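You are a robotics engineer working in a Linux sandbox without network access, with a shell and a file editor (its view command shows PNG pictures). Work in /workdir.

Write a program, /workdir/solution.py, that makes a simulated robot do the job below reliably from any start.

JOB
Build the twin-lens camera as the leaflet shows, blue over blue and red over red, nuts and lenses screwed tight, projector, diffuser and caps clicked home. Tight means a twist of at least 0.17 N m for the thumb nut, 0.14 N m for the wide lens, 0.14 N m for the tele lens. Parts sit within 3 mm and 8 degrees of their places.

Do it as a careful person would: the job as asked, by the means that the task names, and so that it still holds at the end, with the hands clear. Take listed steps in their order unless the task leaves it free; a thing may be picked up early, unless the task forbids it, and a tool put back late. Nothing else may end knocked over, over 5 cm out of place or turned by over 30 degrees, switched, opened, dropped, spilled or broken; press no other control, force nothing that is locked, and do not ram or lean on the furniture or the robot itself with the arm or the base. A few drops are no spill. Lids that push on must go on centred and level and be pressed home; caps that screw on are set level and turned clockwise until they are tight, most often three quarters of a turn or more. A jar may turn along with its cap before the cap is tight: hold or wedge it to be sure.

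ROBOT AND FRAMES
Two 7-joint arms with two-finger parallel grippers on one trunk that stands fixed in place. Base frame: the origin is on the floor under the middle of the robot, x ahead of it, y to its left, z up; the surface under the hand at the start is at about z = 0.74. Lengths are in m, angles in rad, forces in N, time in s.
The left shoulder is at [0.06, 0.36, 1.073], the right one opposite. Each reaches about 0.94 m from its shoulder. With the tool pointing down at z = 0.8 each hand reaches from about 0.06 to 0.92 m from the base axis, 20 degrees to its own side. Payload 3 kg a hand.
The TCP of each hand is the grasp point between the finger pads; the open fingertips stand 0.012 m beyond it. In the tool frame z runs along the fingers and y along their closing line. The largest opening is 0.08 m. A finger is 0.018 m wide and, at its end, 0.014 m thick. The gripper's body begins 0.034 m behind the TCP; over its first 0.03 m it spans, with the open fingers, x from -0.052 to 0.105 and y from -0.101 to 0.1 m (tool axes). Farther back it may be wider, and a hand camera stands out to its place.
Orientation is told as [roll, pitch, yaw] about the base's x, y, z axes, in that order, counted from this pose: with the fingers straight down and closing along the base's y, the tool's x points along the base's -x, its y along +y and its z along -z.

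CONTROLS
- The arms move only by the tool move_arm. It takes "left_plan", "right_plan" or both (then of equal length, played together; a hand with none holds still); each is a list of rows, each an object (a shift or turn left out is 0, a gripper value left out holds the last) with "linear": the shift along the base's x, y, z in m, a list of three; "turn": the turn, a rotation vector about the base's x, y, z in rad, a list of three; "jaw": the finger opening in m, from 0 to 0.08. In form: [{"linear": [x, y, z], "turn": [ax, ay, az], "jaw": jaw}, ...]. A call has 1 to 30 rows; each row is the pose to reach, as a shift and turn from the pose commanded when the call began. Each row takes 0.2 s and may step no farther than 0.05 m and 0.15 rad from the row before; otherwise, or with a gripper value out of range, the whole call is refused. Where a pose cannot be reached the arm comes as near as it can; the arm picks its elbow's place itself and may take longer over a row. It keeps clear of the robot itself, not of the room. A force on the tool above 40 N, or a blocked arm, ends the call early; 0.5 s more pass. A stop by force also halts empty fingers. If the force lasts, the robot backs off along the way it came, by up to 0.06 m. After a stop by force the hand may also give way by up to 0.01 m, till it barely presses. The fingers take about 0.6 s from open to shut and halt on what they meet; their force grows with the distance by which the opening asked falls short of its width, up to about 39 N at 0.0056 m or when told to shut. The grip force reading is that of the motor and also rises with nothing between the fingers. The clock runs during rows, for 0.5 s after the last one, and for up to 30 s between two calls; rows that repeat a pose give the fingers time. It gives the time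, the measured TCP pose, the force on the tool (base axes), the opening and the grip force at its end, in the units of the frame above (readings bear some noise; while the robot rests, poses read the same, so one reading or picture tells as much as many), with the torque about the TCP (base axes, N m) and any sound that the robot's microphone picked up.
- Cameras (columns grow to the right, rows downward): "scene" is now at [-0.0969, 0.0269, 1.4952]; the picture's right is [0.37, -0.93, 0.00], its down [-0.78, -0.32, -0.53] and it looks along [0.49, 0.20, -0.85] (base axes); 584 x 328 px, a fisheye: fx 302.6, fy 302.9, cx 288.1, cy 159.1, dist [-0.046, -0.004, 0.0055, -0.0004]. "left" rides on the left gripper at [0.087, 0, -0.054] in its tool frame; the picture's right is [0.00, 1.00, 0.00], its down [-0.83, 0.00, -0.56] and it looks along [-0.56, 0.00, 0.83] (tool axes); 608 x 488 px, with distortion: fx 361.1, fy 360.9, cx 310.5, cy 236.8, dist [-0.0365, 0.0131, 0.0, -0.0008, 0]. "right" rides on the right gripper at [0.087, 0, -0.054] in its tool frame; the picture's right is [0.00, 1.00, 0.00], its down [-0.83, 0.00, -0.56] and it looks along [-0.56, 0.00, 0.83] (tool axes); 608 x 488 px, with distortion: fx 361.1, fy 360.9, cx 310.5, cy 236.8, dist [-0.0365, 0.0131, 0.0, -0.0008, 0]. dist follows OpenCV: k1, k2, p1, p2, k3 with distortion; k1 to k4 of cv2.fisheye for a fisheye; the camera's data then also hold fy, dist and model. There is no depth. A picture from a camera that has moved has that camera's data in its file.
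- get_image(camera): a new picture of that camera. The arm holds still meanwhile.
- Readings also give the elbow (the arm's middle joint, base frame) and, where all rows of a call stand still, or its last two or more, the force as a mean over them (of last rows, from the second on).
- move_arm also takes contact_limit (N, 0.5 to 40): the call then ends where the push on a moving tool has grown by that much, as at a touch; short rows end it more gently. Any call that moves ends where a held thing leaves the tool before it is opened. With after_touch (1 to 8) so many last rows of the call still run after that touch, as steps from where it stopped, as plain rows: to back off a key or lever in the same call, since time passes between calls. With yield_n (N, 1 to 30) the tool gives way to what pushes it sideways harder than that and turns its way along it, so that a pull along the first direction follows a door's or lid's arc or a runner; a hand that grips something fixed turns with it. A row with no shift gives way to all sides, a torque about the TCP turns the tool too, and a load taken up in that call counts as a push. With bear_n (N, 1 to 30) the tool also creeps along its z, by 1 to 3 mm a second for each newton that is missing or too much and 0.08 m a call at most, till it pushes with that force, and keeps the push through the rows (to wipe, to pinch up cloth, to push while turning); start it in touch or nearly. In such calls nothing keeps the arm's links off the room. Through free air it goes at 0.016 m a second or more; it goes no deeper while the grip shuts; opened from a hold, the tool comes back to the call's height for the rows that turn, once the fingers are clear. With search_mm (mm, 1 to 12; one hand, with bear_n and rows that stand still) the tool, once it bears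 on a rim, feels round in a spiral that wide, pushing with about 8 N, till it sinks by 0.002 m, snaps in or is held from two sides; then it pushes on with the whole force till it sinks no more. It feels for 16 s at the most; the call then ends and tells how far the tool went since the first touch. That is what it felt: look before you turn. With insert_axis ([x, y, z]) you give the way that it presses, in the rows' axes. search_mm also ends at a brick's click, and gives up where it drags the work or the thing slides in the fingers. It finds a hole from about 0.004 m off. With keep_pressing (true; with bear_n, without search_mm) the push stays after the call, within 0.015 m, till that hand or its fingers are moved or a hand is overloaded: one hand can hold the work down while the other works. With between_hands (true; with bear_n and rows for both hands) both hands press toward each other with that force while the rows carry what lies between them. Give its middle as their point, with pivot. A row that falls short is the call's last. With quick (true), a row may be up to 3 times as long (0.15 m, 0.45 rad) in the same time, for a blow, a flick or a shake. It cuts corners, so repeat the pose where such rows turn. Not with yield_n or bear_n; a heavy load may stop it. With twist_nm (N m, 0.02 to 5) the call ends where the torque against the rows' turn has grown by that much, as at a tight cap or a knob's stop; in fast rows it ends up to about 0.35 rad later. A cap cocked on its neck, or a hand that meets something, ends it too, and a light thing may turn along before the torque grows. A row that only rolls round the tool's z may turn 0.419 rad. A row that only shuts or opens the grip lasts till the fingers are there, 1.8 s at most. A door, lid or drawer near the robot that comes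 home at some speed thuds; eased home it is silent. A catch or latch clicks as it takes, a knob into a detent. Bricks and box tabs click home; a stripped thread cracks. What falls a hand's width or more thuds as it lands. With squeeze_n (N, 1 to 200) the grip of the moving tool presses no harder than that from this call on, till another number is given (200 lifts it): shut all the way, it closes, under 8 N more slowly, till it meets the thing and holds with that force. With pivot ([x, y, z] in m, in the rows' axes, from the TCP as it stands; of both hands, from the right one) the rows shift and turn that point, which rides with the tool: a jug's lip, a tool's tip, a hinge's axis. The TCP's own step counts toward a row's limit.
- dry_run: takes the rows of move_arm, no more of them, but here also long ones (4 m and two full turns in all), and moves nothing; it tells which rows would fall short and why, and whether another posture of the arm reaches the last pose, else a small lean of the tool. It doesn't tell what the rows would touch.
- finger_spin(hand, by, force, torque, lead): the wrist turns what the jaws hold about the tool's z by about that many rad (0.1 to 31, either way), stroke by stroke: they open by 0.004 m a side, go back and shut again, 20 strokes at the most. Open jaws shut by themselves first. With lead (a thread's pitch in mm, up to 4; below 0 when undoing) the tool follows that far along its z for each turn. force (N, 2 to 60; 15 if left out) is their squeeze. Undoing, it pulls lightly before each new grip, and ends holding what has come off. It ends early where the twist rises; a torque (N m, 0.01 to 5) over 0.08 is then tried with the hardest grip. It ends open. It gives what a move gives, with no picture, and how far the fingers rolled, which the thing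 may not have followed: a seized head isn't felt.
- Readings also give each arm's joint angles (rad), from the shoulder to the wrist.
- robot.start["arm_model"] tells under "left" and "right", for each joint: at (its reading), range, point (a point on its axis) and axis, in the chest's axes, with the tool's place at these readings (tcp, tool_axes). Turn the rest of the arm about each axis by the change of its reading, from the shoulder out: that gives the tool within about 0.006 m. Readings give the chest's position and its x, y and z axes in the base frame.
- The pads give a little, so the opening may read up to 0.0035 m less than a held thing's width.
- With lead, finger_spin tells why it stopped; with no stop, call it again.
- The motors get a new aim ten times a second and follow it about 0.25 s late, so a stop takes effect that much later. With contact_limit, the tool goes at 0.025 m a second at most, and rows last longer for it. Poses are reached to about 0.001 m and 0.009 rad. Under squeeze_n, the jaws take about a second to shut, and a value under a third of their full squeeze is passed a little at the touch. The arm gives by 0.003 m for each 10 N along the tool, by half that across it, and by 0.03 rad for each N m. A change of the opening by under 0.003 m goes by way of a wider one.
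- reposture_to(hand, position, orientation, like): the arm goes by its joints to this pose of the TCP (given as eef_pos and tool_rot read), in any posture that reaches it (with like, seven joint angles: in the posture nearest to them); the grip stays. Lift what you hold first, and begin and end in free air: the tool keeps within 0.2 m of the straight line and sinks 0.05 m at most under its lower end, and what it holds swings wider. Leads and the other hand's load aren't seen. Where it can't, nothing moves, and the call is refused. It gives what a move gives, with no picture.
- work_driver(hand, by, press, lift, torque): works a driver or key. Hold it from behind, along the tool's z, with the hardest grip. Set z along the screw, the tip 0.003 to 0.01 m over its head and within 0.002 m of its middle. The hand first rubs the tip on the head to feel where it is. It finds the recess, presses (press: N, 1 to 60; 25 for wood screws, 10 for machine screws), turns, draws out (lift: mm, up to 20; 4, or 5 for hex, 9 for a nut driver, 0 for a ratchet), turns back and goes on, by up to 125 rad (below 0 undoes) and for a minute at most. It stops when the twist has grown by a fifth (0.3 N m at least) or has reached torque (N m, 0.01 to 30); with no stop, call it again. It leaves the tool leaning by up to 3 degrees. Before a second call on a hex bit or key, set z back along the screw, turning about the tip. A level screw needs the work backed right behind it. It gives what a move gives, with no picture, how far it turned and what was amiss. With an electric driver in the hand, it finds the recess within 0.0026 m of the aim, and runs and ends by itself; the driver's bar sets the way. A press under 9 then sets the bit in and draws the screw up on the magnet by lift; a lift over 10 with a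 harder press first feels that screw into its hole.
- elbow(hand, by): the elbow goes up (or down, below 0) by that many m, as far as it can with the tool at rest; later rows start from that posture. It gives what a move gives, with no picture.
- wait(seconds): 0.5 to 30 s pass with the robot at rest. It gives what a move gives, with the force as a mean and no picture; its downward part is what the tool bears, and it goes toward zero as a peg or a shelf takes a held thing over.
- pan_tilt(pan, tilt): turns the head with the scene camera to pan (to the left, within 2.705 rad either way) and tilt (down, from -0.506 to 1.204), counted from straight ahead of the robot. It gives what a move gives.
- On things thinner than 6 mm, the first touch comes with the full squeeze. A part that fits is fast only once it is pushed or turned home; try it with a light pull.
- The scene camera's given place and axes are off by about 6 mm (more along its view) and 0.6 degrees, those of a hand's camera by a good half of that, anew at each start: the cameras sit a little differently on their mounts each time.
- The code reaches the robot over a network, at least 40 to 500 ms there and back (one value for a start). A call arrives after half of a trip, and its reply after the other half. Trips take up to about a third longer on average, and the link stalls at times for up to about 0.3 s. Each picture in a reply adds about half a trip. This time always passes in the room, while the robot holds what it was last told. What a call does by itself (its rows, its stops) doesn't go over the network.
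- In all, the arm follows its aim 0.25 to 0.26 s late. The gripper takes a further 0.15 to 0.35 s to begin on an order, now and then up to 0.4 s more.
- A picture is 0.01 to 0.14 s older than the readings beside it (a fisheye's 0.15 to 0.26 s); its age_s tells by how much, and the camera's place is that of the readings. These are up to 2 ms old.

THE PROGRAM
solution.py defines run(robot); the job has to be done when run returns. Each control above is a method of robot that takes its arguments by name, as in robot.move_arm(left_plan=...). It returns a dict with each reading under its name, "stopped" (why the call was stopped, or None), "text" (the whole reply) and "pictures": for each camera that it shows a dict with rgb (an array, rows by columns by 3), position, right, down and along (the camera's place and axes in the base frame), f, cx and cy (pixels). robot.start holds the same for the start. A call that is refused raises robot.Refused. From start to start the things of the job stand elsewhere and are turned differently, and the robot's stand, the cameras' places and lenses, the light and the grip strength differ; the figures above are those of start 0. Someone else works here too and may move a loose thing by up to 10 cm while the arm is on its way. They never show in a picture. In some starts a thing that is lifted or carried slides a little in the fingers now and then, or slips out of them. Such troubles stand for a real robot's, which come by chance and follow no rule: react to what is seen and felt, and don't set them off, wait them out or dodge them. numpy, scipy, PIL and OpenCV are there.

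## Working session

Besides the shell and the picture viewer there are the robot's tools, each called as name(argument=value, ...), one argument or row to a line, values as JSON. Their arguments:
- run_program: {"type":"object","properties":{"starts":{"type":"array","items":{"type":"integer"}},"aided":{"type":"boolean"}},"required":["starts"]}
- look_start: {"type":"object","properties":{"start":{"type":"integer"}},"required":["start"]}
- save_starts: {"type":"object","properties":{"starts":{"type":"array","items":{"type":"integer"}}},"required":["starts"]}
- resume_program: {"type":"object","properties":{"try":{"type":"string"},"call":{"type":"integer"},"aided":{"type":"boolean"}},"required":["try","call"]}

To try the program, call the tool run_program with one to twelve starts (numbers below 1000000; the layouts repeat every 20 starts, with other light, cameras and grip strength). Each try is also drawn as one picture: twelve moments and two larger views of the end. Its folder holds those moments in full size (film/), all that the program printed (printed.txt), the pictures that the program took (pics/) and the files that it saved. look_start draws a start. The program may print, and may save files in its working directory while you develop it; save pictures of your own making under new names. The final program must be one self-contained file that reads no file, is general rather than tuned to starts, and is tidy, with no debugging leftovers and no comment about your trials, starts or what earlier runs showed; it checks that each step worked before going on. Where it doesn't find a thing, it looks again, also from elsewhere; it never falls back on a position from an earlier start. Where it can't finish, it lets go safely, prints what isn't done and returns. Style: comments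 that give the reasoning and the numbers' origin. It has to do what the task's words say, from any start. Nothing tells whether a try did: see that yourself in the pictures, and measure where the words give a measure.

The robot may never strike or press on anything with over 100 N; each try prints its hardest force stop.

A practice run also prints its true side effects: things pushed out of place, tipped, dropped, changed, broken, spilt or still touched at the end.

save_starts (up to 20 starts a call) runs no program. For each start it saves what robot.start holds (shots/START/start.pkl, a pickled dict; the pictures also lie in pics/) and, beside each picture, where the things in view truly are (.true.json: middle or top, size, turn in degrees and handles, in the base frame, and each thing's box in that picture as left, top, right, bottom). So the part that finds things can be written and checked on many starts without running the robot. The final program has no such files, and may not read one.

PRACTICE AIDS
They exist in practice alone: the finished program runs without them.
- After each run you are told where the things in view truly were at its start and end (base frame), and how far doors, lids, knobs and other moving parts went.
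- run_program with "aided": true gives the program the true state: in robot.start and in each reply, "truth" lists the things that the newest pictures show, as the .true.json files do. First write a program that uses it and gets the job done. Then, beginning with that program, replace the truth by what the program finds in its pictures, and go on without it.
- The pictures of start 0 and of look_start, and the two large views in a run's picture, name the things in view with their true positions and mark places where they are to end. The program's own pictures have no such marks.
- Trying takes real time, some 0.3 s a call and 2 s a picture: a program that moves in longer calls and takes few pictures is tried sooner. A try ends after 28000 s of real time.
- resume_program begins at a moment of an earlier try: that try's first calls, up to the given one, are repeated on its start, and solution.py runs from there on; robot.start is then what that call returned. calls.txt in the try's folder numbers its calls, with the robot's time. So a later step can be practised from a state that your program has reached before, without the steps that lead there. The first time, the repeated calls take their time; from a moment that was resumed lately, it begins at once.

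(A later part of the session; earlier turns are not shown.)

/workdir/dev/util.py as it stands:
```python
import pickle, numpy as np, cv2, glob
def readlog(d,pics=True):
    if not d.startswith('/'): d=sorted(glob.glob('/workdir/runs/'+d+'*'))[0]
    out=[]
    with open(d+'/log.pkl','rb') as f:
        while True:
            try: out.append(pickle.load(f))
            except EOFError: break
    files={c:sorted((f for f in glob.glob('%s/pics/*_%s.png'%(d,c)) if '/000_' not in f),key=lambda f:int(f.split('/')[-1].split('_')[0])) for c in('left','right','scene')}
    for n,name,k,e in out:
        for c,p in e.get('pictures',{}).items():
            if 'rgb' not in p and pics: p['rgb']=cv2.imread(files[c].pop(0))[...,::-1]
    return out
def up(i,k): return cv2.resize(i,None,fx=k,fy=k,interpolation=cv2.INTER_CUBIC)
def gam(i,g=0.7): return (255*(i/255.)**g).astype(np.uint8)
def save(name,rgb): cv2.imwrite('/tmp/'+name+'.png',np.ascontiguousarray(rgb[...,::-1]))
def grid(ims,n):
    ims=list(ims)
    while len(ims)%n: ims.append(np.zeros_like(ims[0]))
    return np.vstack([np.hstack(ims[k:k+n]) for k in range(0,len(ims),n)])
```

```bash
cd /workdir && cat src/p6_job.py; cat dev/debug.py dev/ed.py
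```

```text
# ---------------------------------------------------------------- the job

Step = namedtuple("Step", "kind host x z mouth click thread twist", defaults=(False, 0, 0))
# The leaflet's steps. Each part goes on its host, x mm along the base, its foot z mm over the
# table; mouth mm higher it first meets what guides it. A thread takes it down the last so many
# mm, and twist is the least that counts as tight (N m).
EYES, STUDS = (-EYE_X, EYE_X), (-STUD_X, STUD_X)
STEPS = ([Step("board", "base", x, 22, 7.2) for x in EYES]
         + [Step("filter", "board", x, 30.7, 5.5) for x in EYES]
         + [Step("baffle", "board", x, 24, 21) for x in EYES]
         + [Step("projector", "base", 0, 19.3, 7, click=True)]
         + [Step("spacer", "base", x, 18, 45) for x in STUDS]
         + [Step("plate", "base", 0, 48, 15)]
         + [Step("nut", "base", x, 54, 9, thread=5.7, twist=0.17) for x in STUDS]
         + [Step("diffuser", "plate", 0, 49, 5.2, click=True),
            Step("wide", "plate", -EYE_X, 54, 4.3, thread=4.3, twist=0.14),
            Step("tele", "plate", EYE_X, 54, 4.3, thread=4.3, twist=0.14),
            Step("blue cap", "wide", -EYE_X, 84.5, 9.8, click=True),
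            Step("red cap", "tele", EYE_X, 104.5, 9.7, click=True)])
PITCH = 1 * MM
# Squeezes (N): parts slide in the fingers under 15 N; 200 stands for the hardest grip.
FIRM, HARDEST = 28, 200


class Job(Bench):
    """Builds the camera with the arm that reaches it best; the other one hands parts over."""

    def prepare(self):
        self.survey(["base"] + [step.kind for step in STEPS])
        large = [thing for thing in self.work + self.loose if thing.kind in ("base", "plate")]
        self.builder, self.helper = sorted(
            self.arms, key=lambda arm: max(flat(t.position - arm.shoulder) for t in large))

    def do(self, step):
        """Carries out one step, with up to six tries."""
        for tries_left in reversed(range(6)):
            try:
                self.fetch(step)
                self.insert(step)
                if step.thread:
                    self.screw(step)
                self.confirm(step)
                return
            except Trouble as trouble:
                print(f"{step.kind}: {trouble}")
                self.recover()
                if not tries_left:
                    raise

    def host(self, step):
        place = self.work[0].point([step.x * MM, 0, 0])
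        return min((thing for thing in self.work if thing.kind == step.host),
                   key=lambda thing: flat(thing.position - place))

    def seat(self, step):
        """The step's part as it is to end."""
        host = self.host(step)
        x, y, _ = host.point([step.x * MM if host.kind in ("base", "plate") else 0, 0, 0])
        return Thing(step.kind, [x, y, self.table + step.z * MM], rz(self.work[0].yaw))

    def seating(self, step, held, yaw, height=0):
        """The pose that brings a held part so many mm over its seat, as near this yaw as fits."""
        seat = self.seat(step)
        if step.kind in KEYED:
            part = held.on(hand_at(pose_for(held, seat.position, yaw)))
            yaw += wrap(seat.yaw - part.yaw, KEYED[step.kind])
        return pose_for(held, seat.position + UP * height * MM, yaw)

    def seatings(self, step, held):
        """The yaws at which the builder can seat a held part, with their merits, the best first."""
        arm, points, found = self.builder, self.obstacles(), []
        for turn in np.arange(-WRIST, WRIST, 1.3 if step.kind in KEYED else 0.1):
            pose = self.seating(step, held, arm.easy_yaw(self.seat(step).position) + turn)
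            merit = self.merit(arm, pose, GRIPS[step.kind].width + AJAR, points)
            if merit is not None:
                found.append((merit, pose[5]))
        return sorted(found, reverse=True)

    # ------------------------------------------------------------ taking parts

    def fetch(self, step):
        """Ends with the step's part in the builder's fingers, held upright."""
        for _ in range(6):
            parts = [thing for thing in self.loose if thing.kind == step.kind]
            part = min(parts or [self.seek(step.kind)],
                       key=lambda thing: flat(thing.position - self.seat(step).position))
            grips = self.grips(self.builder, part)
            if part.kind in KEYED:
                grips = [(merit + seatings[0][0], pose) for merit, pose in grips
                         if (seatings := self.seatings(step, part.within(hand_at(pose))))]
            if grips:
                if self.pick(self.builder, part, max(grips, key=lambda grip: grip[0])[1]):
                    return
                continue
            # It is too far off or hemmed in: it has to be moved, or else a neighbour first.
            nearest = sorted(self.loose, key=lambda thing: flat(thing.position - part.position))
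            if not any(self.shift(thing) for thing in nearest[:3]):
                raise Trouble(f"there is no room to take the {part.kind}")
        raise Trouble(f"the {step.kind} could not be taken")

    def shift(self, part):
        """Has either arm, leaning if need be, move a part to a free place; False if neither can."""
        grips = [(merit, arm, pose) for arm in self.arms
                 for merit, pose in self.grips(arm, part, np.linspace(-0.45, 0.45, 7))[:1]]
        if grips:
            _, arm, pose = max(grips, key=lambda grip: grip[0])
            if self.pick(arm, part, pose):
                self.set_down(arm)
        return bool(grips)

    def pick(self, arm, part, pose):
        """Takes the part in about this pose. False if it is elsewhere; it is then found anew."""
        grip, others = GRIPS[part.kind], self.things(part.position, part)
        self.aim = pose
        offset, turn = pose[:3] - part.position, pose[5] - part.yaw
        # Two looks, the second with the fingertips just over the part: it may be moved any time.
        over = part.height - offset[2] + TIP + 5 * MM
        self.travel(arm, drawn_back(pose, over + 0.03), grip.width + WIDE)
        for reach in (10 * MM, 3 * MM):
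            found, score = locate(self.look(arm), part, reach, others)
            dbg("  pick", part.kind, (found.position - part.position) * 1000, round(score, 2), dbg_truth(found))  #DBG
            if score < GOOD_MATCH:
                self.seek(part.kind, part)
                return False
            self.loose[self.loose.index(part)], part = found, found
            pose = np.r_[part.position + offset, pose[3:5],
                         pose[5] + wrap(part.yaw + turn - pose[5], np.pi / 2)]
            if reach > 3 * MM:
                arm.go(drawn_back(pose, over))
        arm.settle(drawn_back(pose, over))
        if arm.feel(pose, 3 * MM):
            raise Trouble(f"the hand met something beside the {part.kind}")
        arm.settle(pose)
        arm.shut(FIRM)
        found, score = locate(self.look(arm), part, 2 * MM, others)
        if abs(arm.opening - grip.width + MM) > 3 * MM or score < 0.5:
            raise Trouble(f"the {part.kind} is not well between the fingers")
        self.loose.remove(part)
        arm.held = found.within(hand_at(arm.pose))
        # The pads centre and square the part along their closing line.
        arm.held.position[1] = 0
        dbg("  held", found.within(hand_at(arm.pose)).position * 1000, arm.opening, round(score, 2), dbg_truth(found))  #DBG
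        arm.go(drawn_back(arm.pose, 0.02), step=0.01)
        return True

    def set_down(self, arm):
        """Stands the held part on a free place where the builder can take it upright."""
        part, points = arm.load(), self.obstacles()
        for place in self.free_places(part, {arm, self.builder})[:40]:
            poses = [pose_for(arm.held, place, arm.easy_yaw(place) + turn)
                     for turn in np.arange(-2.4, 2.5, 0.3)]
            merits = [self.merit(arm, pose, arm.opening + AJAR, points) for pose in poses]
            options = [(merit, pose) for merit, pose in zip(merits, poses) if merit is not None]
            if options and self.grips(self.builder, Thing(part.kind, place)):
                break
        else:
            raise Trouble(f"there is no free place for the {part.kind}")
        self.aim = pose = max(options, key=lambda option: option[0])[1]
        dbg("  set down", arm.side, part.kind, pose)  #DBG
        self.travel(arm, raised(pose, 0.015))
        arm.feel(raised(pose, -6 * MM))
        part = arm.load()
        self.loose.append(Thing(part.kind, [*part.position[:2], self.table], rz(part.yaw)))
        self.let_go(arm, part)

    def let_go(self, arm, part):
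        arm.open(GRIPS[part.kind].width + AJAR)
        arm.go(drawn_back(arm.pose, part.height - GRIPS[part.kind].tip + 0.02), step=0.015)

    # ------------------------------------------------------------ fitting parts

    def stroke_range(self, step):
        """The widest span of yaws through which the open hand can turn at the step's seat."""
        yaws = np.sort([yaw for _, yaw in self.seatings(step, self.builder.held)])
        spans = np.split(yaws, 1 + np.flatnonzero(np.diff(yaws) > 0.15))
        span = max(spans, key=len)
        if len(span) < 3:
            raise Trouble(f"there is no room to turn the {step.kind}")
        return span[0], span[-1]

    def line_up(self, step):
        """Brings the held part just over its seat, going by pictures of both; gives the yaw."""
        arm = self.builder
        for _ in range(5):
            seatings = self.seatings(step, arm.held)
            if not seatings:
                raise Trouble(f"there is no room to seat the {step.kind}")
            yaw = self.stroke_range(step)[1] - 0.15 if step.thread else seatings[0][1]
            self.aim = self.seating(step, arm.held, yaw)
            if step.kind == "plate":
                # From straight above, the plate hides all of the base.
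                aside = rz(yaw) @ (0, 0.06, 0)
                aside *= -np.sign(aside @ (self.aim[:3] - arm.shoulder))
                view = self.look_from(arm, self.aim + np.r_[aside + UP * 0.035, 0, 0, 0])
                if not self.follow_work(view, [arm.load()]):
                    self.find_work()
            self.travel(arm, self.seating(step, arm.held, yaw, step.mouth + 14))
            arm.feel(self.seating(step, arm.held, yaw, step.mouth + 4), 4 * MM)
            view = self.look(arm)
            self.check_grip(view)
            if step.kind != "plate":
                if not self.follow_work(view, [arm.load()]):
                    self.find_work()
                    continue
                self.refine_host(step, view)
            pose = self.seating(step, arm.held, yaw, step.mouth + 2)
            # After a larger change the picture is taken again.
            if flat(pose - arm.pose) < 3 * MM and abs(pose - arm.pose)[3:].max() < 0.06:
                arm.settle(pose)
                return yaw
        raise Trouble(f"the {step.kind} could not be lined up")

    def insert(self, step):
        """Sets the held part on its seat, or on the start of its thread."""
        arm = self.builder

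        def short():
            return (arm.load().position[2] - self.seat(step).position[2]) / MM - step.thread

        for _ in range(3):
            yaw = self.line_up(step)
            dbg("  aim", dbg_truth(arm.load()), dbg_truth(self.work[0]))  #DBG
            arm.heard = ""
            arm.feel(self.seating(step, arm.held, yaw, step.thread - 2))
            dbg("  touch", round(short(), 1), arm.heard, dbg_truth(arm.load()))  #DBG
            if short() > 1.5:
                arm.rows([{}] * 2, bear_n=8, search_mm=4)
                dbg("  search", round(short(), 1), arm.heard, dbg_truth(arm.load()))  #DBG
            for force in (14, 24):
                if step.click and "snap" not in arm.heard:
                    arm.shut(HARDEST)
                    arm.rows([{}] * 8, bear_n=force)
                    dbg("  press", force, round(short(), 1), arm.heard, dbg_truth(arm.load()))  #DBG
            if "snap" in arm.heard if step.click else short() < 2:
                return
            arm.go(raised(arm.pose, (step.mouth + 8 - step.thread - short()) * MM), step=0.01)
        raise Trouble(f"the {step.kind} did not go in")

    def check_grip(self, view):
        """Measures how the held part has slid or turned between the pads."""
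        arm = self.builder
        part = arm.load()
        spans = (4 * MM, 0, 4 * MM, 0, 0.05 if part.kind == "plate" else 0.15,
                 0.3 if part.kind == "board" else 0)
        found, share = pin_down(view, [part], spans, self.work, view.hand.axes)
        dbg("  grip", (found.position - part.position) @ view.hand.axes * 1000, np.degrees(turn_between(part.axes, found.axes) @ view.hand.axes), round(share, 2), round(match(view, found, self.work), 2), dbg_truth(part), dbg_truth(found))  #DBG
        if share < 0.4:
            raise Trouble(f"the {part.kind} is not well between the fingers")
        # A shift along the line of sight is measured only to 1.5 mm. What shows as less than
        # 2 px is therefore left as it was measured on the table.
        outline = part.edges(view.position)[0]
        if np.percentile(np.hypot(*(view.project(found.point(part.local(outline)))
                                    - view.project(outline)).T), 80) > 2.5:
            dbg("  grip changed")  #DBG
            arm.held = found.within(view.hand)

    def refine_host(self, step, view):
        """A host has up to 1 mm of play on the base, so it is measured by itself as well."""
        host = self.host(step)
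        others = [thing for thing in self.work if thing is not host] + [self.builder.load()]
        (found,), share = fit(view, [host], spread_of(host, 0.5 * MM, 0.004), others,
                              widths=(2, 1.5))
        dbg("  host", (found.position - host.position) * 1000, round(found.yaw - host.yaw, 4), round(share, 2))  #DBG
        if share > 0.5:
            self.work[self.work.index(host)] = found

    def roll(self, by, **options):
        """Rolls the builder's hand about the vertical in the longest rows allowed."""
        count = 1 + int(abs(by) / 0.4)
        return self.builder.rows([{"turn": [0, 0, by * (k + 1) / count]} for k in range(count)],
                                 **options)

    def screw(self, step):
        """Turns the part down its thread stroke by stroke, and then tight."""
        arm, (low, high) = self.builder, self.stroke_range(step)
        width, full = GRIPS[step.kind].width, 2 * np.pi * step.thread * MM / PITCH
        start, turned = arm.pose.copy(), 0
        arm.held = None
        while turned < 1.6 * full:
            before = arm.pose[5]
            free = self.roll(low - before, twist_nm=0.12, **({} if turned else {"bear_n": 3}))
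            turned += before - arm.pose[5]
            dbg("  stroke", round(turned, 1), free, arm.twist, (arm.pose - start)[:3] * 1000)  #DBG
            seated = not free or arm.twist > 0.1
            centre = np.r_[start[:2], start[2] - min(turned, full) * PITCH / 2 / np.pi, 0, 0, high]
            arm.open(width + AJAR)
            self.roll(high - arm.pose[5])
            arm.settle(centre)
            if seated:
                tight, more = self.tighten(step, low)
                turned += more
                if tight:
                    if turned < full - 4 * np.pi:
                        raise Trouble(f"the {step.kind} bound early")
                    return
            arm.shut(16)
        raise Trouble(f"the {step.kind} did not get tight")

    def tighten(self, step, low):
        """Turns on in small steps until the twist stays well over the least that is asked."""
        arm = self.builder
        zero = np.mean([arm.robot.wait(seconds=0.5)[f"{arm.side}_moment"][2] for _ in range(3)])
        arm.shut(HARDEST)
        start, twists = arm.pose[5], []
        while arm.pose[5] > low + 0.05 and len(twists) < 30:
            self.roll(-0.05)
            twists.append(arm.twist - zero)
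            if min(twists[-3:]) > 1.5 * step.twist and len(twists) > 2:
                break
            if max(twists[-8:]) < 0.07 and len(twists) > 7:
                break
        dbg("  tighten", round(zero, 3), np.round(twists, 2).tolist(), arm.heard)  #DBG
        return len(twists) > 2 and min(twists[-3:]) > 1.25 * step.twist, start - arm.pose[5]

    def confirm(self, step):
        """Lets go, and sees from up to three sides whether the part sits in its place."""
        arm = self.builder
        grip, held = arm.pose.copy(), arm.held
        self.let_go(arm, self.seat(step))
        for view in chain([self.look(arm)], islice(self.views_round(grip[:3]), 2)):
            if self.follow_work(view, [self.seat(step)]):
                seat = self.seat(step)
                spans = 3 * MM, 3 * MM, 0, 0, 0, 0.1 if step.kind in KEYED else 0
                found, share = pin_down(view, [seat], spans, self.work)
                dbg("  confirm", step.kind, (found.position - seat.position) * 1000, round(found.yaw - seat.yaw, 4), round(share, 2), round(match(view, found, self.work), 2), dbg_truth(found), dbg_truth(seat))  #DBG
                if (share > 0.45 and flat(found.position - seat.position) < 2 * MM
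                        and abs(wrap(found.yaw - seat.yaw)) < 0.07):
                    self.work.append(found)
                    return
        if step.click or step.thread:
            # The click or the twist has shown it to be fast; pulling at it would lift the base.
            self.work.append(self.seat(step))
            return
        self.travel(arm, drawn_back(grip, held.height), GRIPS[step.kind].width + WIDE)
        arm.feel(grip, 3 * MM)
        arm.shut(FIRM)
        arm.held = held
        raise Trouble(f"the {step.kind} is not in its place")

    def recover(self):
        """Gets a hand out of wherever a step ended, and a part in it back onto the table."""
        if self.aim is not None:
            self.shunned.append(self.aim)
        for arm in self.unparked:
            if arm.held and arm.opening < GRIPS[arm.held.kind].width - 5 * MM:
                lost = arm.load()
                arm.open(0.03)
                self.loose.append(Thing(lost.kind, [*lost.position[:2], self.table], rz(lost.yaw)))
            elif not arm.held:
                arm.open(min(0.08, arm.opening + AJAR))
            arm.move(drawn_back(arm.pose, 0.06), step=0.01)
            if arm.held:
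                self.set_down(arm)


def run(robot):
    job, steps = Job(robot), list(STEPS)
    try:
        job.prepare()
        while steps:
            dbg("==", steps[0].kind, steps[0].x)  #DBG
            job.do(steps[0])
            steps.pop(0)
    except Trouble as trouble:
        print(f"Stopped: {trouble}. Not done: {', '.join(step.kind for step in steps)}.")
    try:
        for arm in job.unparked:
            job.park(arm)
    except Trouble as trouble:
        print(f"The hands are not parked: {trouble}.")
    if not steps:
        print("The camera is built.")


# ---- development only
import pickle, time
np.set_printoptions(precision=1, suppress=True, linewidth=200)
DBG = {"n": 0, "t": 0, "truth": [], "t0": time.time()}
NAMES = {'base':'camera base','board':'sensor board','filter':'filter cell','baffle':'light baffle','spacer':'spacer','plate':'front plate','nut':'thumb nut','projector':'dot projector','diffuser':'diffuser','wide':'wide lens','tele':'tele lens','blue cap':'lens cap','red cap':'lens cap'}
def dbg(*a): print(f"[{DBG['n']} {DBG['t']:.0f}s]", *a, flush=True)
def dbg_reply(arm, reply, options):
    s = reply["stopped"]
    if s and not any(w in s for w in ("as much as was asked", "twist", "torque")): dbg("  STOP", s[:150], np.r_[arm.pose[:3] * 1000, np.degrees(arm.pose[3:])])
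    for l in reply["text"].splitlines():
        if "heard" in l and "snap" not in l: dbg("  HEARD", l)
def dbg_view(arm, view): view.n = DBG["n"]; DBG.setdefault("views", {})[view.n] = view if DBG.get("keep") else None
def dbg_truth(thing):
    T = [t for t in DBG["truth"] if t["name"] == NAMES[thing.kind]]
    if not T: return ""
    c = thing.point([0, 0, thing.height / 2])
    t = min(T, key=lambda t: np.linalg.norm(c - t["centre"]))
    return f"T{(np.array(t['centre']) - c) * 1000}" + (f"tilt{t['tilt']}" if t["tilt"] else "") + (f"yaw{wrap(t['yaw'] - np.degrees(thing.yaw), 90):.0f}" if thing.kind in KEYED else "")
def dbg_stock(bench, sightings):
    for c in bench.work + bench.loose:
        s = [round(s, 2) for s, t in sightings if t.kind == c.kind and flat(t.position - c.position) < .012]
        dbg("  stock", c.kind, c.position * 1000, round(np.degrees(c.yaw)), sorted(s)[::-1])
    dbg("  wrong", [(round(s, 2), t.kind) for s, t in sightings if not any(c.kind == t.kind and flat(c.position - t.position) < .012 for c in bench.work + bench.loose)], "leaflet", bench.leaflet[[0, -40]] * 1000 if len(bench.leaflet) else None)
class Log:
    def __init__(s, robot): s._r = robot; s.start = robot.start; s.Refused = robot.Refused
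    def __getattr__(s, name):
        f = getattr(s._r, name)
        def g(**k):
            r = f(**k); DBG["n"] += 1; DBG["t"] = r.get("time_s", DBG["t"])
            DBG["truth"] = r.get("truth") or []
            if not DBG.get("replay"):
                e = {a: b for a, b in r.items() if a != "pictures"}
                e["pictures"] = {c: {a: b for a, b in p.items() if a != "rgb"} for c, p in r.get("pictures", {}).items()}
                with open("log.pkl", "ab") as o: pickle.dump((DBG["n"], name, k, e), o)
            return r
        return g
_run = run
def run(robot):
    if not DBG.get("replay"):
        st = dict(robot.start); st["pictures"] = {c: {a: b for a, b in p.items() if a != "rgb"} for c, p in st["pictures"].items()}
        pickle.dump(st, open("start.pkl", "wb"))
    _run(Log(robot))
    dbg("real time", round(time.time() - DBG["t0"]), "cpu", round(time.process_time()))
def ed(path, *pairs):
    path='/workdir/src/'+path if not path.startswith('/') else path
    s=open(path).read()
    for a,b in zip(pairs[::2],pairs[1::2]):
        assert s.count(a)==1,(s.count(a),a)
        s=s.replace(a,b)
    open(path,'w').write(s)
def between(path,a,b,new):
    path='/workdir/src/'+path
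    s=open(path).read(); assert s.count(a)==1,a
    i=s.index(a); j=s.index(b,i) if b else len(s)
    open(path,'w').write(s[:i]+new+s[j:])
```

```bash
cd /workdir && ls runs runs/020_start101 && cut -c1-420 runs/020_start101/printed.txt | head -80
```

```text
runs:
002_start0
003_start0
004_start0
005_start0
006_start100
006_start101
006_start102
006_start103
006_start104
006_start105
006_start106
006_start107
006_start108
006_start109
007_start110
007_start111
007_start112
007_start113
007_start114
007_start115
007_start116
007_start117
007_start118
007_start119
008_start118
009_start118
010_start118
011_start118
012_start118
013_start118
014_start118
015_start118
016_start118
017_start118
018_start118
019_start101
019_start102
019_start103
019_start118
020_start101

runs/020_start101:
calls.txt
film
film.png
printed.txt
solution.py
grip hand 80.6 rel 216.0 base -93.0 Mz 0.01 op 0.023 g 19.6  []
medium 0.1/row tw.3 hand 17.3 rel 202.0 base -93.0 Mz 0.04 op 0.0236 g 20.1  []
grip hand 80.5 rel 202.0 base -93.0 Mz 0.03 op 0.0232 g 19.5  []
medium 0.1/row tw.3 hand 17.6 rel 201.0 base -93.0 Mz 0.06 op 0.0232 g 20.0  []
grip hand 80.3 rel 201.0 base -93.0 Mz 0.03 op 0.0234 g 20.1  []
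fast 0.4/row hand 11.7 rel 201.0 base -93.0 Mz -0.05 op 0.0234 g 19.3  []
grip hand 80.1 rel 201.0 base -93.0 Mz -0.01 op 0.0232 g 20.0  []
fast 0.4/row hand 11.2 rel 200.0 base -93.0 Mz 0.07 op 0.0232 g 20.3  []
grip hand 80.3 rel 201.0 base -93.0 Mz 0.01 op 0.0231 g 20.3  []
0.05/row tw 0.20 hand 61.1 rel 200.0 base -93.0 Mz -0.08 op 0.0229 g 19.8 stopped in row 8 (left hand): the torque grew by the amount asked; the []
grip hand 80.1 rel 200.0 base -93.0 Mz -0.01 op 0.0234 g 20.3  []
0.05/row tw 0.25 hand 17.0 rel 199.0 base -93.0 Mz 0.07 op 0.0234 g 20.1  []
grip hand 80.4 rel 199.0 base -93.0 Mz 0.05 op 0.023 g 20.7  []
0.05/row tw 0.30 hand 17.4 rel 199.0 base -94.0 Mz 0.14 op 0.0233 g 20.4  []
grip hand 80.1 rel 198.0 base -93.0 Mz 0.03 op 0.0232 g 20.3  []
0.05/row tw 0.35 hand 17.3 rel 198.0 base -94.0 Mz 0.17 op 0.0235 g 20.1  []
grip hand 80.1 rel 197.0 base -93.0 Mz 0.03 op 0.0234 g 20.1  []
0.05/row tw 0.40 hand 17.5 rel 196.0 base -94.0 Mz 0.17 op 0.0234 g 20.1  []
grip hand 80.3 rel 196.0 base -93.0 Mz 0.03 op 0.023 g 20.5  []
0.02/row hand 46.1 rel 195.0 base -93.0 Mz 0.15 op 0.0233 g 20.1  []
grip hand 80.4 rel 195.0 base -93.0 Mz 0.03 op 0.0229 g 19.6  []
0.02/row hand 46.3 rel 194.0 base -93.0 Mz 0.12 op 0.0233 g 19.8  []
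spin hand -125.8 rel 194.0 base -94.0 Mz 0.0 op 0.0367 g 0.1  []
['fingers rolled: 3.002', 'strokes: 2']
spin hand -177.8 rel 194.0 base -94.0 Mz -0.01 op 0.036 g 0.0  []
['fingers rolled: 3.002', 'strokes: 3']
```

```bash
cd /workdir && ls dev && cat dev/tight.py && ls -t dev/*.py | head -3 && cat $(ls -t dev/*.py | head -1) && for r in runs/019_*; do echo $r; grep -e tighten $r/printed.txt | cut -c1-260 | head -8; done
```

```text
ba.py
base.py
cam.py
debug.py
ed.py
joints.py
mech.py
mech2.py
pics.py
replay.py
t_cal.py
t_det.py
t_det2.py
t_dim.py
t_dim2.py
t_dim3.py
t_dim4.py
t_map.py
t_plan.py
tight.py
truth.py
util.py
vis.py
x_hand.py
import sys; sys.path.insert(0,'/workdir/dev')
from util import *
run,name,lo,hi=sys.argv[1],sys.argv[2],int(sys.argv[3]),int(sys.argv[4]); side=sys.argv[5] if len(sys.argv)>5 else 'left'
L=readlog(run,pics=False); y0=None; out=[]
for n,nm,k,e in L:
    if not lo<=n<=hi or side+'_eef_pos' not in e: continue
    p=np.array(e[side+'_eef_pos']); T=[t for t in e['truth'] if t['name']==name]; B=[t for t in e['truth'] if t['name']=='camera base']
    if not T: continue
    t=min(T,key=lambda t:np.linalg.norm(p-t['centre']))
    b=B[0]['yaw'] if B else np.nan
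    out.append('%d %s h%.1f part%d base%.0f rel%.0f Mz%.2f F%s op%.1f g%.0f %s'%(n,nm[:4],np.degrees(e[side+'_tool_rot'][2]),t['yaw'],b,t['yaw']-b,e[side+'_moment'][2],np.round(e[side+'_ft_force']).astype(int).tolist(),e[side+'_opening']*1000,e[side+'_grasp_force'],'STOP' if e['stopped'] else ''))
print('\n'.join(out))
dev/tight.py
dev/debug.py
dev/vis.py
import sys; sys.path.insert(0,'/workdir/dev')
from util import *
run,name,lo,hi=sys.argv[1],sys.argv[2],int(sys.argv[3]),int(sys.argv[4]); side=sys.argv[5] if len(sys.argv)>5 else 'left'
L=readlog(run,pics=False); y0=None; out=[]
for n,nm,k,e in L:
    if not lo<=n<=hi or side+'_eef_pos' not in e: continue
    p=np.array(e[side+'_eef_pos']); T=[t for t in e['truth'] if t['name']==name]; B=[t for t in e['truth'] if t['name']=='camera base']
    if not T: continue
    t=min(T,key=lambda t:np.linalg.norm(p-t['centre']))
    b=B[0]['yaw'] if B else np.nan
    out.append('%d %s h%.1f part%d base%.0f rel%.0f Mz%.2f F%s op%.1f g%.0f %s'%(n,nm[:4],np.degrees(e[side+'_tool_rot'][2]),t['yaw'],b,t['yaw']-b,e[side+'_moment'][2],np.round(e[side+'_ft_force']).astype(int).tolist(),e[side+'_opening']*1000,e[side+'_grasp_force'],'STOP' if e['stopped'] else ''))
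print('\n'.join(out))
runs/019_start101
[552 731s]   tighten -0.013 [0.12, 0.11, 0.15, 0.14, 0.16, 0.22, 0.17, 0.27, 0.12, 0.15, 0.05, 0.05, 0.03, 0.09, 0.04, 0.02, 0.19, 0.18, 0.19, 0.13, 0.08, 0.16, 0.09, 0.09, 0.05, 0.05, 0.01, 0.17, 0.19, 0.1] 
[594 768s]   tighten -0.01 [0.1, 0.05, 0.1, 0.07, 0.01, 0.06, 0.11, 0.16, 0.2, 0.14, 0.15, 0.16, -0.01, 0.06, 0.03, -0.02, -0.05, 0.2, 0.24, 0.16, 0.2, 0.15, 0.05, 0.06, 0.04, -0.08, -0.04, 0.02, 0.17, 0.23] 
[635 805s]   tighten 0.013 [0.13, 0.12, 0.03, 0.04, -0.0, 0.03, -0.04, 0.11, 0.19, 0.16, 0.16, 0.15, 0.16, 0.06, 0.07, 0.08, 0.02, -0.02, 0.15, 0.09, 0.23, 0.13, 0.09, 0.12, 0.06, 0.1, 0.04, -0.05, 0.08, 0.09] 
[676 839s]   tighten 0.007 [0.17, 0.16, 0.07, 0.15, 0.03, 0.03, -0.05, -0.02, 0.18, 0.2, 0.11, 0.07, 0.17, 0.08, 0.07, 0.09, 0.02, 0.02, -0.08, 0.17, 0.21, 0.19, 0.09, 0.13, 0.06, 0.04, 0.03, 0.05, -0.03, 0.1] 
[717 874s]   tighten 0.007 [0.17, 0.17, 0.13, 0.11, 0.12, 0.09, 0.05, 0.01, 0.06, 0.2, 0.2, 0.15, 0.2, 0.1, 0.19, 0.11, 0.09, 0.04, -0.02, 0.14, 0.15, 0.18, 0.17, 0.15, 0.13, 0.08, -0.02, 0.07, 0.04, -0.05] 
[759 910s]   tighten 0.003 [0.26, 0.14, 0.23, 0.11, 0.08, 0.09, 0.04, 0.03, 0.01, 0.16, 0.25, 0.17, 0.06, 0.06, 0.09, 0.06, 0.1, 0.07, -0.0, -0.01, 0.17, 0.18, 0.17, 0.23, 0.12, 0.09, 0.1, 0.05, 0.01, 0.01] 
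[799 944s]   tighten 0.0 [0.13, 0.18, 0.2, 0.11, 0.14, 0.11, -0.01, 0.03, 0.02, 0.12, 0.21, 0.21, 0.2, 0.16, 0.12, 0.07, 0.09, 0.09, 0.07, 0.0, 0.11, 0.17, 0.23, 0.16, 0.09, 0.16, 0.15, 0.07, 0.04, -0.03] 
[841 980s]   tighten -0.007 [0.18, 0.25, 0.16, 0.18, 0.17, 0.14, 0.07, 0.08, 0.03, -0.01, 0.22, 0.17, 0.26, 0.2, 0.13, 0.14, 0.13, 0.08, 0.06, 0.02, 0.05, 0.16, 0.17, 0.22, 0.17, 0.19, 0.18, 0.11, 0.11, 0.06] 
runs/019_start102
[553 972s]   tighten 0.007 [0.12, 0.11, 0.15, 0.14, 0.15, 0.12, 0.05, 0.0, 0.11, 0.18, 0.22, 0.19, 0.27, 0.24, 0.29, 0.23, 0.19, 0.2, 0.12, 0.05, 0.07, 0.01, 0.11, 0.08, 0.17, 0.24, 0.29, 0.19, 0.16, 0.12] 
[593 1024s]   tighten 0.007 [0.06, 0.02, 0.1, 0.2, 0.26, 0.27, 0.24, 0.16, 0.16, 0.14, 0.12, -0.01, 0.06, 0.1, 0.19, 0.25, 0.23, 0.12, 0.15, 0.16, 0.14, 0.12, 0.09, 0.03, 0.04, 0.11, 0.29, 0.22, 0.19, 0.17] 
[628 1075s]   tighten -0.013 [0.08, 0.07, 0.01, 0.1, 0.16, 0.29, 0.28, 0.23, 0.22, 0.24, 0.16, 0.11, 0.11, 0.02, 0.1, 0.18, 0.27, 0.39, 0.27] 
[732 1270s]   tighten 0.007 [0.12, 0.14, 0.23, 0.12, 0.11, 0.13, 0.03, -0.02, 0.1, 0.2, 0.14, 0.28, 0.28, 0.26] 
runs/019_start103
[581 917s]   tighten -0.007 [0.1, 0.11, 0.12, 0.03, 0.1, 0.03, 0.09, 0.13, 0.17, 0.17, 0.15, 0.29, 0.3, 0.21, 0.25, 0.28, 0.26, 0.17, 0.15, 0.18, 0.15, 0.01, 0.02, 0.08, 0.16, 0.2, 0.28, 0.29, 0.27] 
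[701 1124s]   tighten 0.003 [-0.05, 0.09, 0.13, 0.2, 0.25, 0.16, 0.19, 0.17, 0.09, 0.15, 0.07, 0.04, 0.04, 0.28, 0.27, 0.28] 
[831 1334s]   tighten -0.003 [0.11, 0.12, 0.16, 0.21, 0.19, 0.24, 0.2, 0.35, 0.37, 0.48] 
[897 1455s]   tighten -0.01 [0.23, 0.25, 0.38] 
runs/019_start118
[584 703s]   tighten -0.01 [0.06, 0.15, 0.2, 0.26, 0.23, 0.17, 0.21, 0.28, 0.19, 0.11, 0.16, 0.09, 0.16, 0.28, 0.28, 0.42] 
[687 856s]   tighten 0.003 [0.04, 0.17, 0.13, 0.1, 0.13, 0.15, 0.21, 0.28, 0.21, 0.28, 0.27, 0.32] 
[816 1031s]   tighten 0.01 [0.17, 0.15, 0.16, 0.26, 0.21, 0.38, 0.41, 0.28] 
[900 1147s]   tighten 0.01 [0.16, 0.18, 0.13, 0.17, 0.24, 0.2, 0.35, 0.55, 0.65] 
```

```bash
cd /workdir && for r in runs/019_*; do echo $r; grep -A14 '== plate' $r/printed.txt | grep -v unwind | cut -c1-220; done
```

```text
runs/019_start101
[403 533s] == plate 0
[407 539s]   pick plate [-5.3 -7.5  0. ] 0.52 T[-3.3  5.1 14. ]yaw0
[410 542s] seek plate [(0.95, array([695.7, 357.7, 754. ])), (0.75, array([696.6, 356.6, 740. ]))]
[413 546s]   pick plate [ 0.3 -0.2  0. ] 0.94 T[-0.   0.5  0. ]yaw0
[416 549s]   pick plate [-0.1 -0.   0. ] 0.94 T[0.1 0.5 0. ]yaw0
[422 555s]   held [-0.   0.1  7.5] 0.0478 0.89 T[ 0.4 -0.2  0. ]yaw0
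[427 561s]   work [ 0.2 -0.4  0. ] -0.0155 0.59 0.83 T[-0.5  0.6 -0.1]yaw1
[432 567s]   grip [-0. -0. -0.] [ 0.  0. -0.] 0.63 0.94 T[ 0.1  0.3 -0.4]yaw0 T[ 0.1  0.3 -0.4]yaw0
[436 571s]   aim T[0.1 0.3 0.3]yaw-0 T[-0.5  0.6 -0.1]yaw1
[437 573s]   touch 9.8  T[ 0.5 -0.   0.2]tilt4yaw1
[438 578s]   STOP stopped in row 2 (left hand): it sank and bears again, or is held from two sides; the commanded pose is now the measured one [564.3  48.  794.9   0.1  -1.2 -93.7]
[438 578s]   search -0.6  T[-0.3  0.   0.6]yaw-0
[442 581s]   work [-0.6  0.4  0. ] 0.0118 0.8 0.0 T[ 0.1  0.2 -0.1]yaw0
[445 585s]   work [-0.6  0.7  0. ] 0.0121 0.93 0.85 T[ 0.1 -0.1 -0.1]yaw0
[445 585s]   confirm plate [-0.7 -0.9  0. ] -0.0031 0.86 0.99 T[-0.2 -0.2  0. ]yaw-0 T[-0.9 -1.1  0. ]yaw-1
runs/019_start102
[410 720s] == plate 0
[414 728s]   pick plate [-2.4 -9.6  0. ] 0.5 T[-3.8  3.7 14.3]yaw0
[418 735s] seek plate [(0.96, array([613.7, 527.1, 753.7])), (0.74, array([616.9, 521.5, 739.7]))]
[421 741s]   pick plate [-0.  -0.1  0. ] 0.94 T[0.3 0.  0.3]yaw0
[424 744s]   pick plate [0.3 0.  0. ] 0.94 T[0.  0.  0.3]yaw0
[430 754s]   held [-0.5  0.   7.5] 0.0481 0.82 T[-0.4  0.   0.3]yaw1
[435 762s]   work [ 0.1 -0.1  0. ] -0.0006 0.68 0.88 T[-0.1  0.3  0.2]yaw-0
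[440 770s]   grip [ 0.5  0.  -0.6] [-0.  -0.1 -0. ] 0.68 0.89 T[-0.1  0.1  0.3]yaw-0 T[-0.2 -0.4 -0.2]yaw-0
[442 773s]   aim T[-0.3 -0.5  0.6]yaw-0 T[-0.1  0.3  0.2]yaw-0
[443 776s]   touch -0.5  T[0.3 0.1 0.8]yaw-0
[447 781s]   work [-0.   0.3  0. ] 0.0003 0.73 0.75 T[-0.   0.   0.2]yaw-0
[447 781s]   confirm plate [0.8 0.2 0. ] 0.0011 0.83 0.98 T[ 0.2 -0.1  0.3]yaw-0 T[1.  0.  0.3]yaw-0
[447 781s] == nut -98
runs/019_start103
[425 665s] == plate 0
[429 672s]   pick plate [-4.8 -5.8  0. ] 0.51 T[-2.8  5.2 14.6]yaw-1
[432 676s] seek plate [(0.95, array([655.7, 334.8, 753.4])), (0.77, array([657.5, 332.7, 739.4]))]
[435 681s]   pick plate [ 0.1 -0.6  0. ] 0.93 T[0.3 0.8 0.6]yaw-0
[438 684s]   pick plate [ 0.2 -0.   0. ] 0.92 T[0.1 0.8 0.6]yaw0
[447 695s]   held [0.5 0.1 8.7] 0.048 0.82 T[-0.3  1.2  0.6]yaw0
[451 701s]   work [ 0.1 -1.   0. ] 0.0023 0.72 0.87 T[-1.1  1.1  0.4]yaw-0
[456 707s]   grip [1.  0.  4.6] [-0.  -0.7  0. ] 0.74 0.97 T[-0.   0.6 -5.3]tilt1yaw0 T[ 0.  -0.5 -0.7]tilt1yaw0
[456 707s]   grip changed
[460 712s]   aim T[-0.4 -0.1 -0.3]yaw0 T[-1.1  1.1  0.4]yaw-0
[461 714s]   touch 13.9  T[-0.3 -0.4 -0.3]tilt1yaw-0
[462 720s]   STOP stopped in row 2 (left hand): it sank and bears again, or is held from two sides; the commanded pose is now the measured one [585.7  87.3 801.5   0.5   0.5 -87.5]
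[462 720s]   search 0.8  T[ 0.3  0.1 -0.2]yaw-0
[466 724s]   work [-0.5  1.8  0. ] -0.0008 0.76 0.0 T[-0.6 -0.7  0.4]yaw-0
[469 729s]   work [-0.7  1.5  0. ] 0.0006 0.99 0.89 T[-0.4 -0.3  0.4]yaw-1
runs/019_start118
[370 449s] == plate 0
[374 454s]   pick plate [-0.6  1.   0. ] 0.98 T[-0.3 -0.4 -0.4]yaw-0
[377 457s]   pick plate [0.  0.1 0. ] 0.96 T[-0.3 -0.5 -0.4]yaw-0
[386 465s]   held [0.  0.2 7.6] 0.0478 0.91 T[-0.3 -0.  -0.4]yaw-0
[390 470s]   work [-0.5  0.1  0. ] 0.0014 0.83 0.89 T[ 0.3  0.1 -0.5]yaw-0
[395 475s]   grip [ 0.1 -0.   3. ] [0.  0.7 0. ] 0.6 0.95 T[ 0.  -0.7 -3.4]tilt1yaw-0 T[ 0.1 -0.7 -0.3]tilt1yaw-0
[395 475s]   grip changed
[399 479s]   aim T[ 0.2 -1.  -0.8]yaw0 T[ 0.3  0.1 -0.5]yaw-0
[400 482s]   touch -0.0  T[ 0.   0.1 -0.3]yaw-0
[404 485s]   work [ 0.3 -0.8  0. ] -0.0017 0.57 0.9 T[ 0.   0.9 -0.5]yaw-0
[404 485s]   confirm plate [-1.   0.9  0. ] -0.0009 0.83 0.99 T[ 0.   0.  -0.4]yaw-0 T[-1.   0.9 -0.4]yaw-0
[404 485s] == nut -98
[409 494s]   pick nut [0.3 0.5 0. ] 0.99 T[-0.1 -0.  -0.4]
[412 496s]   pick nut [-0.1 -0.   0. ] 0.98 T[-0.   0.  -0.4]
```

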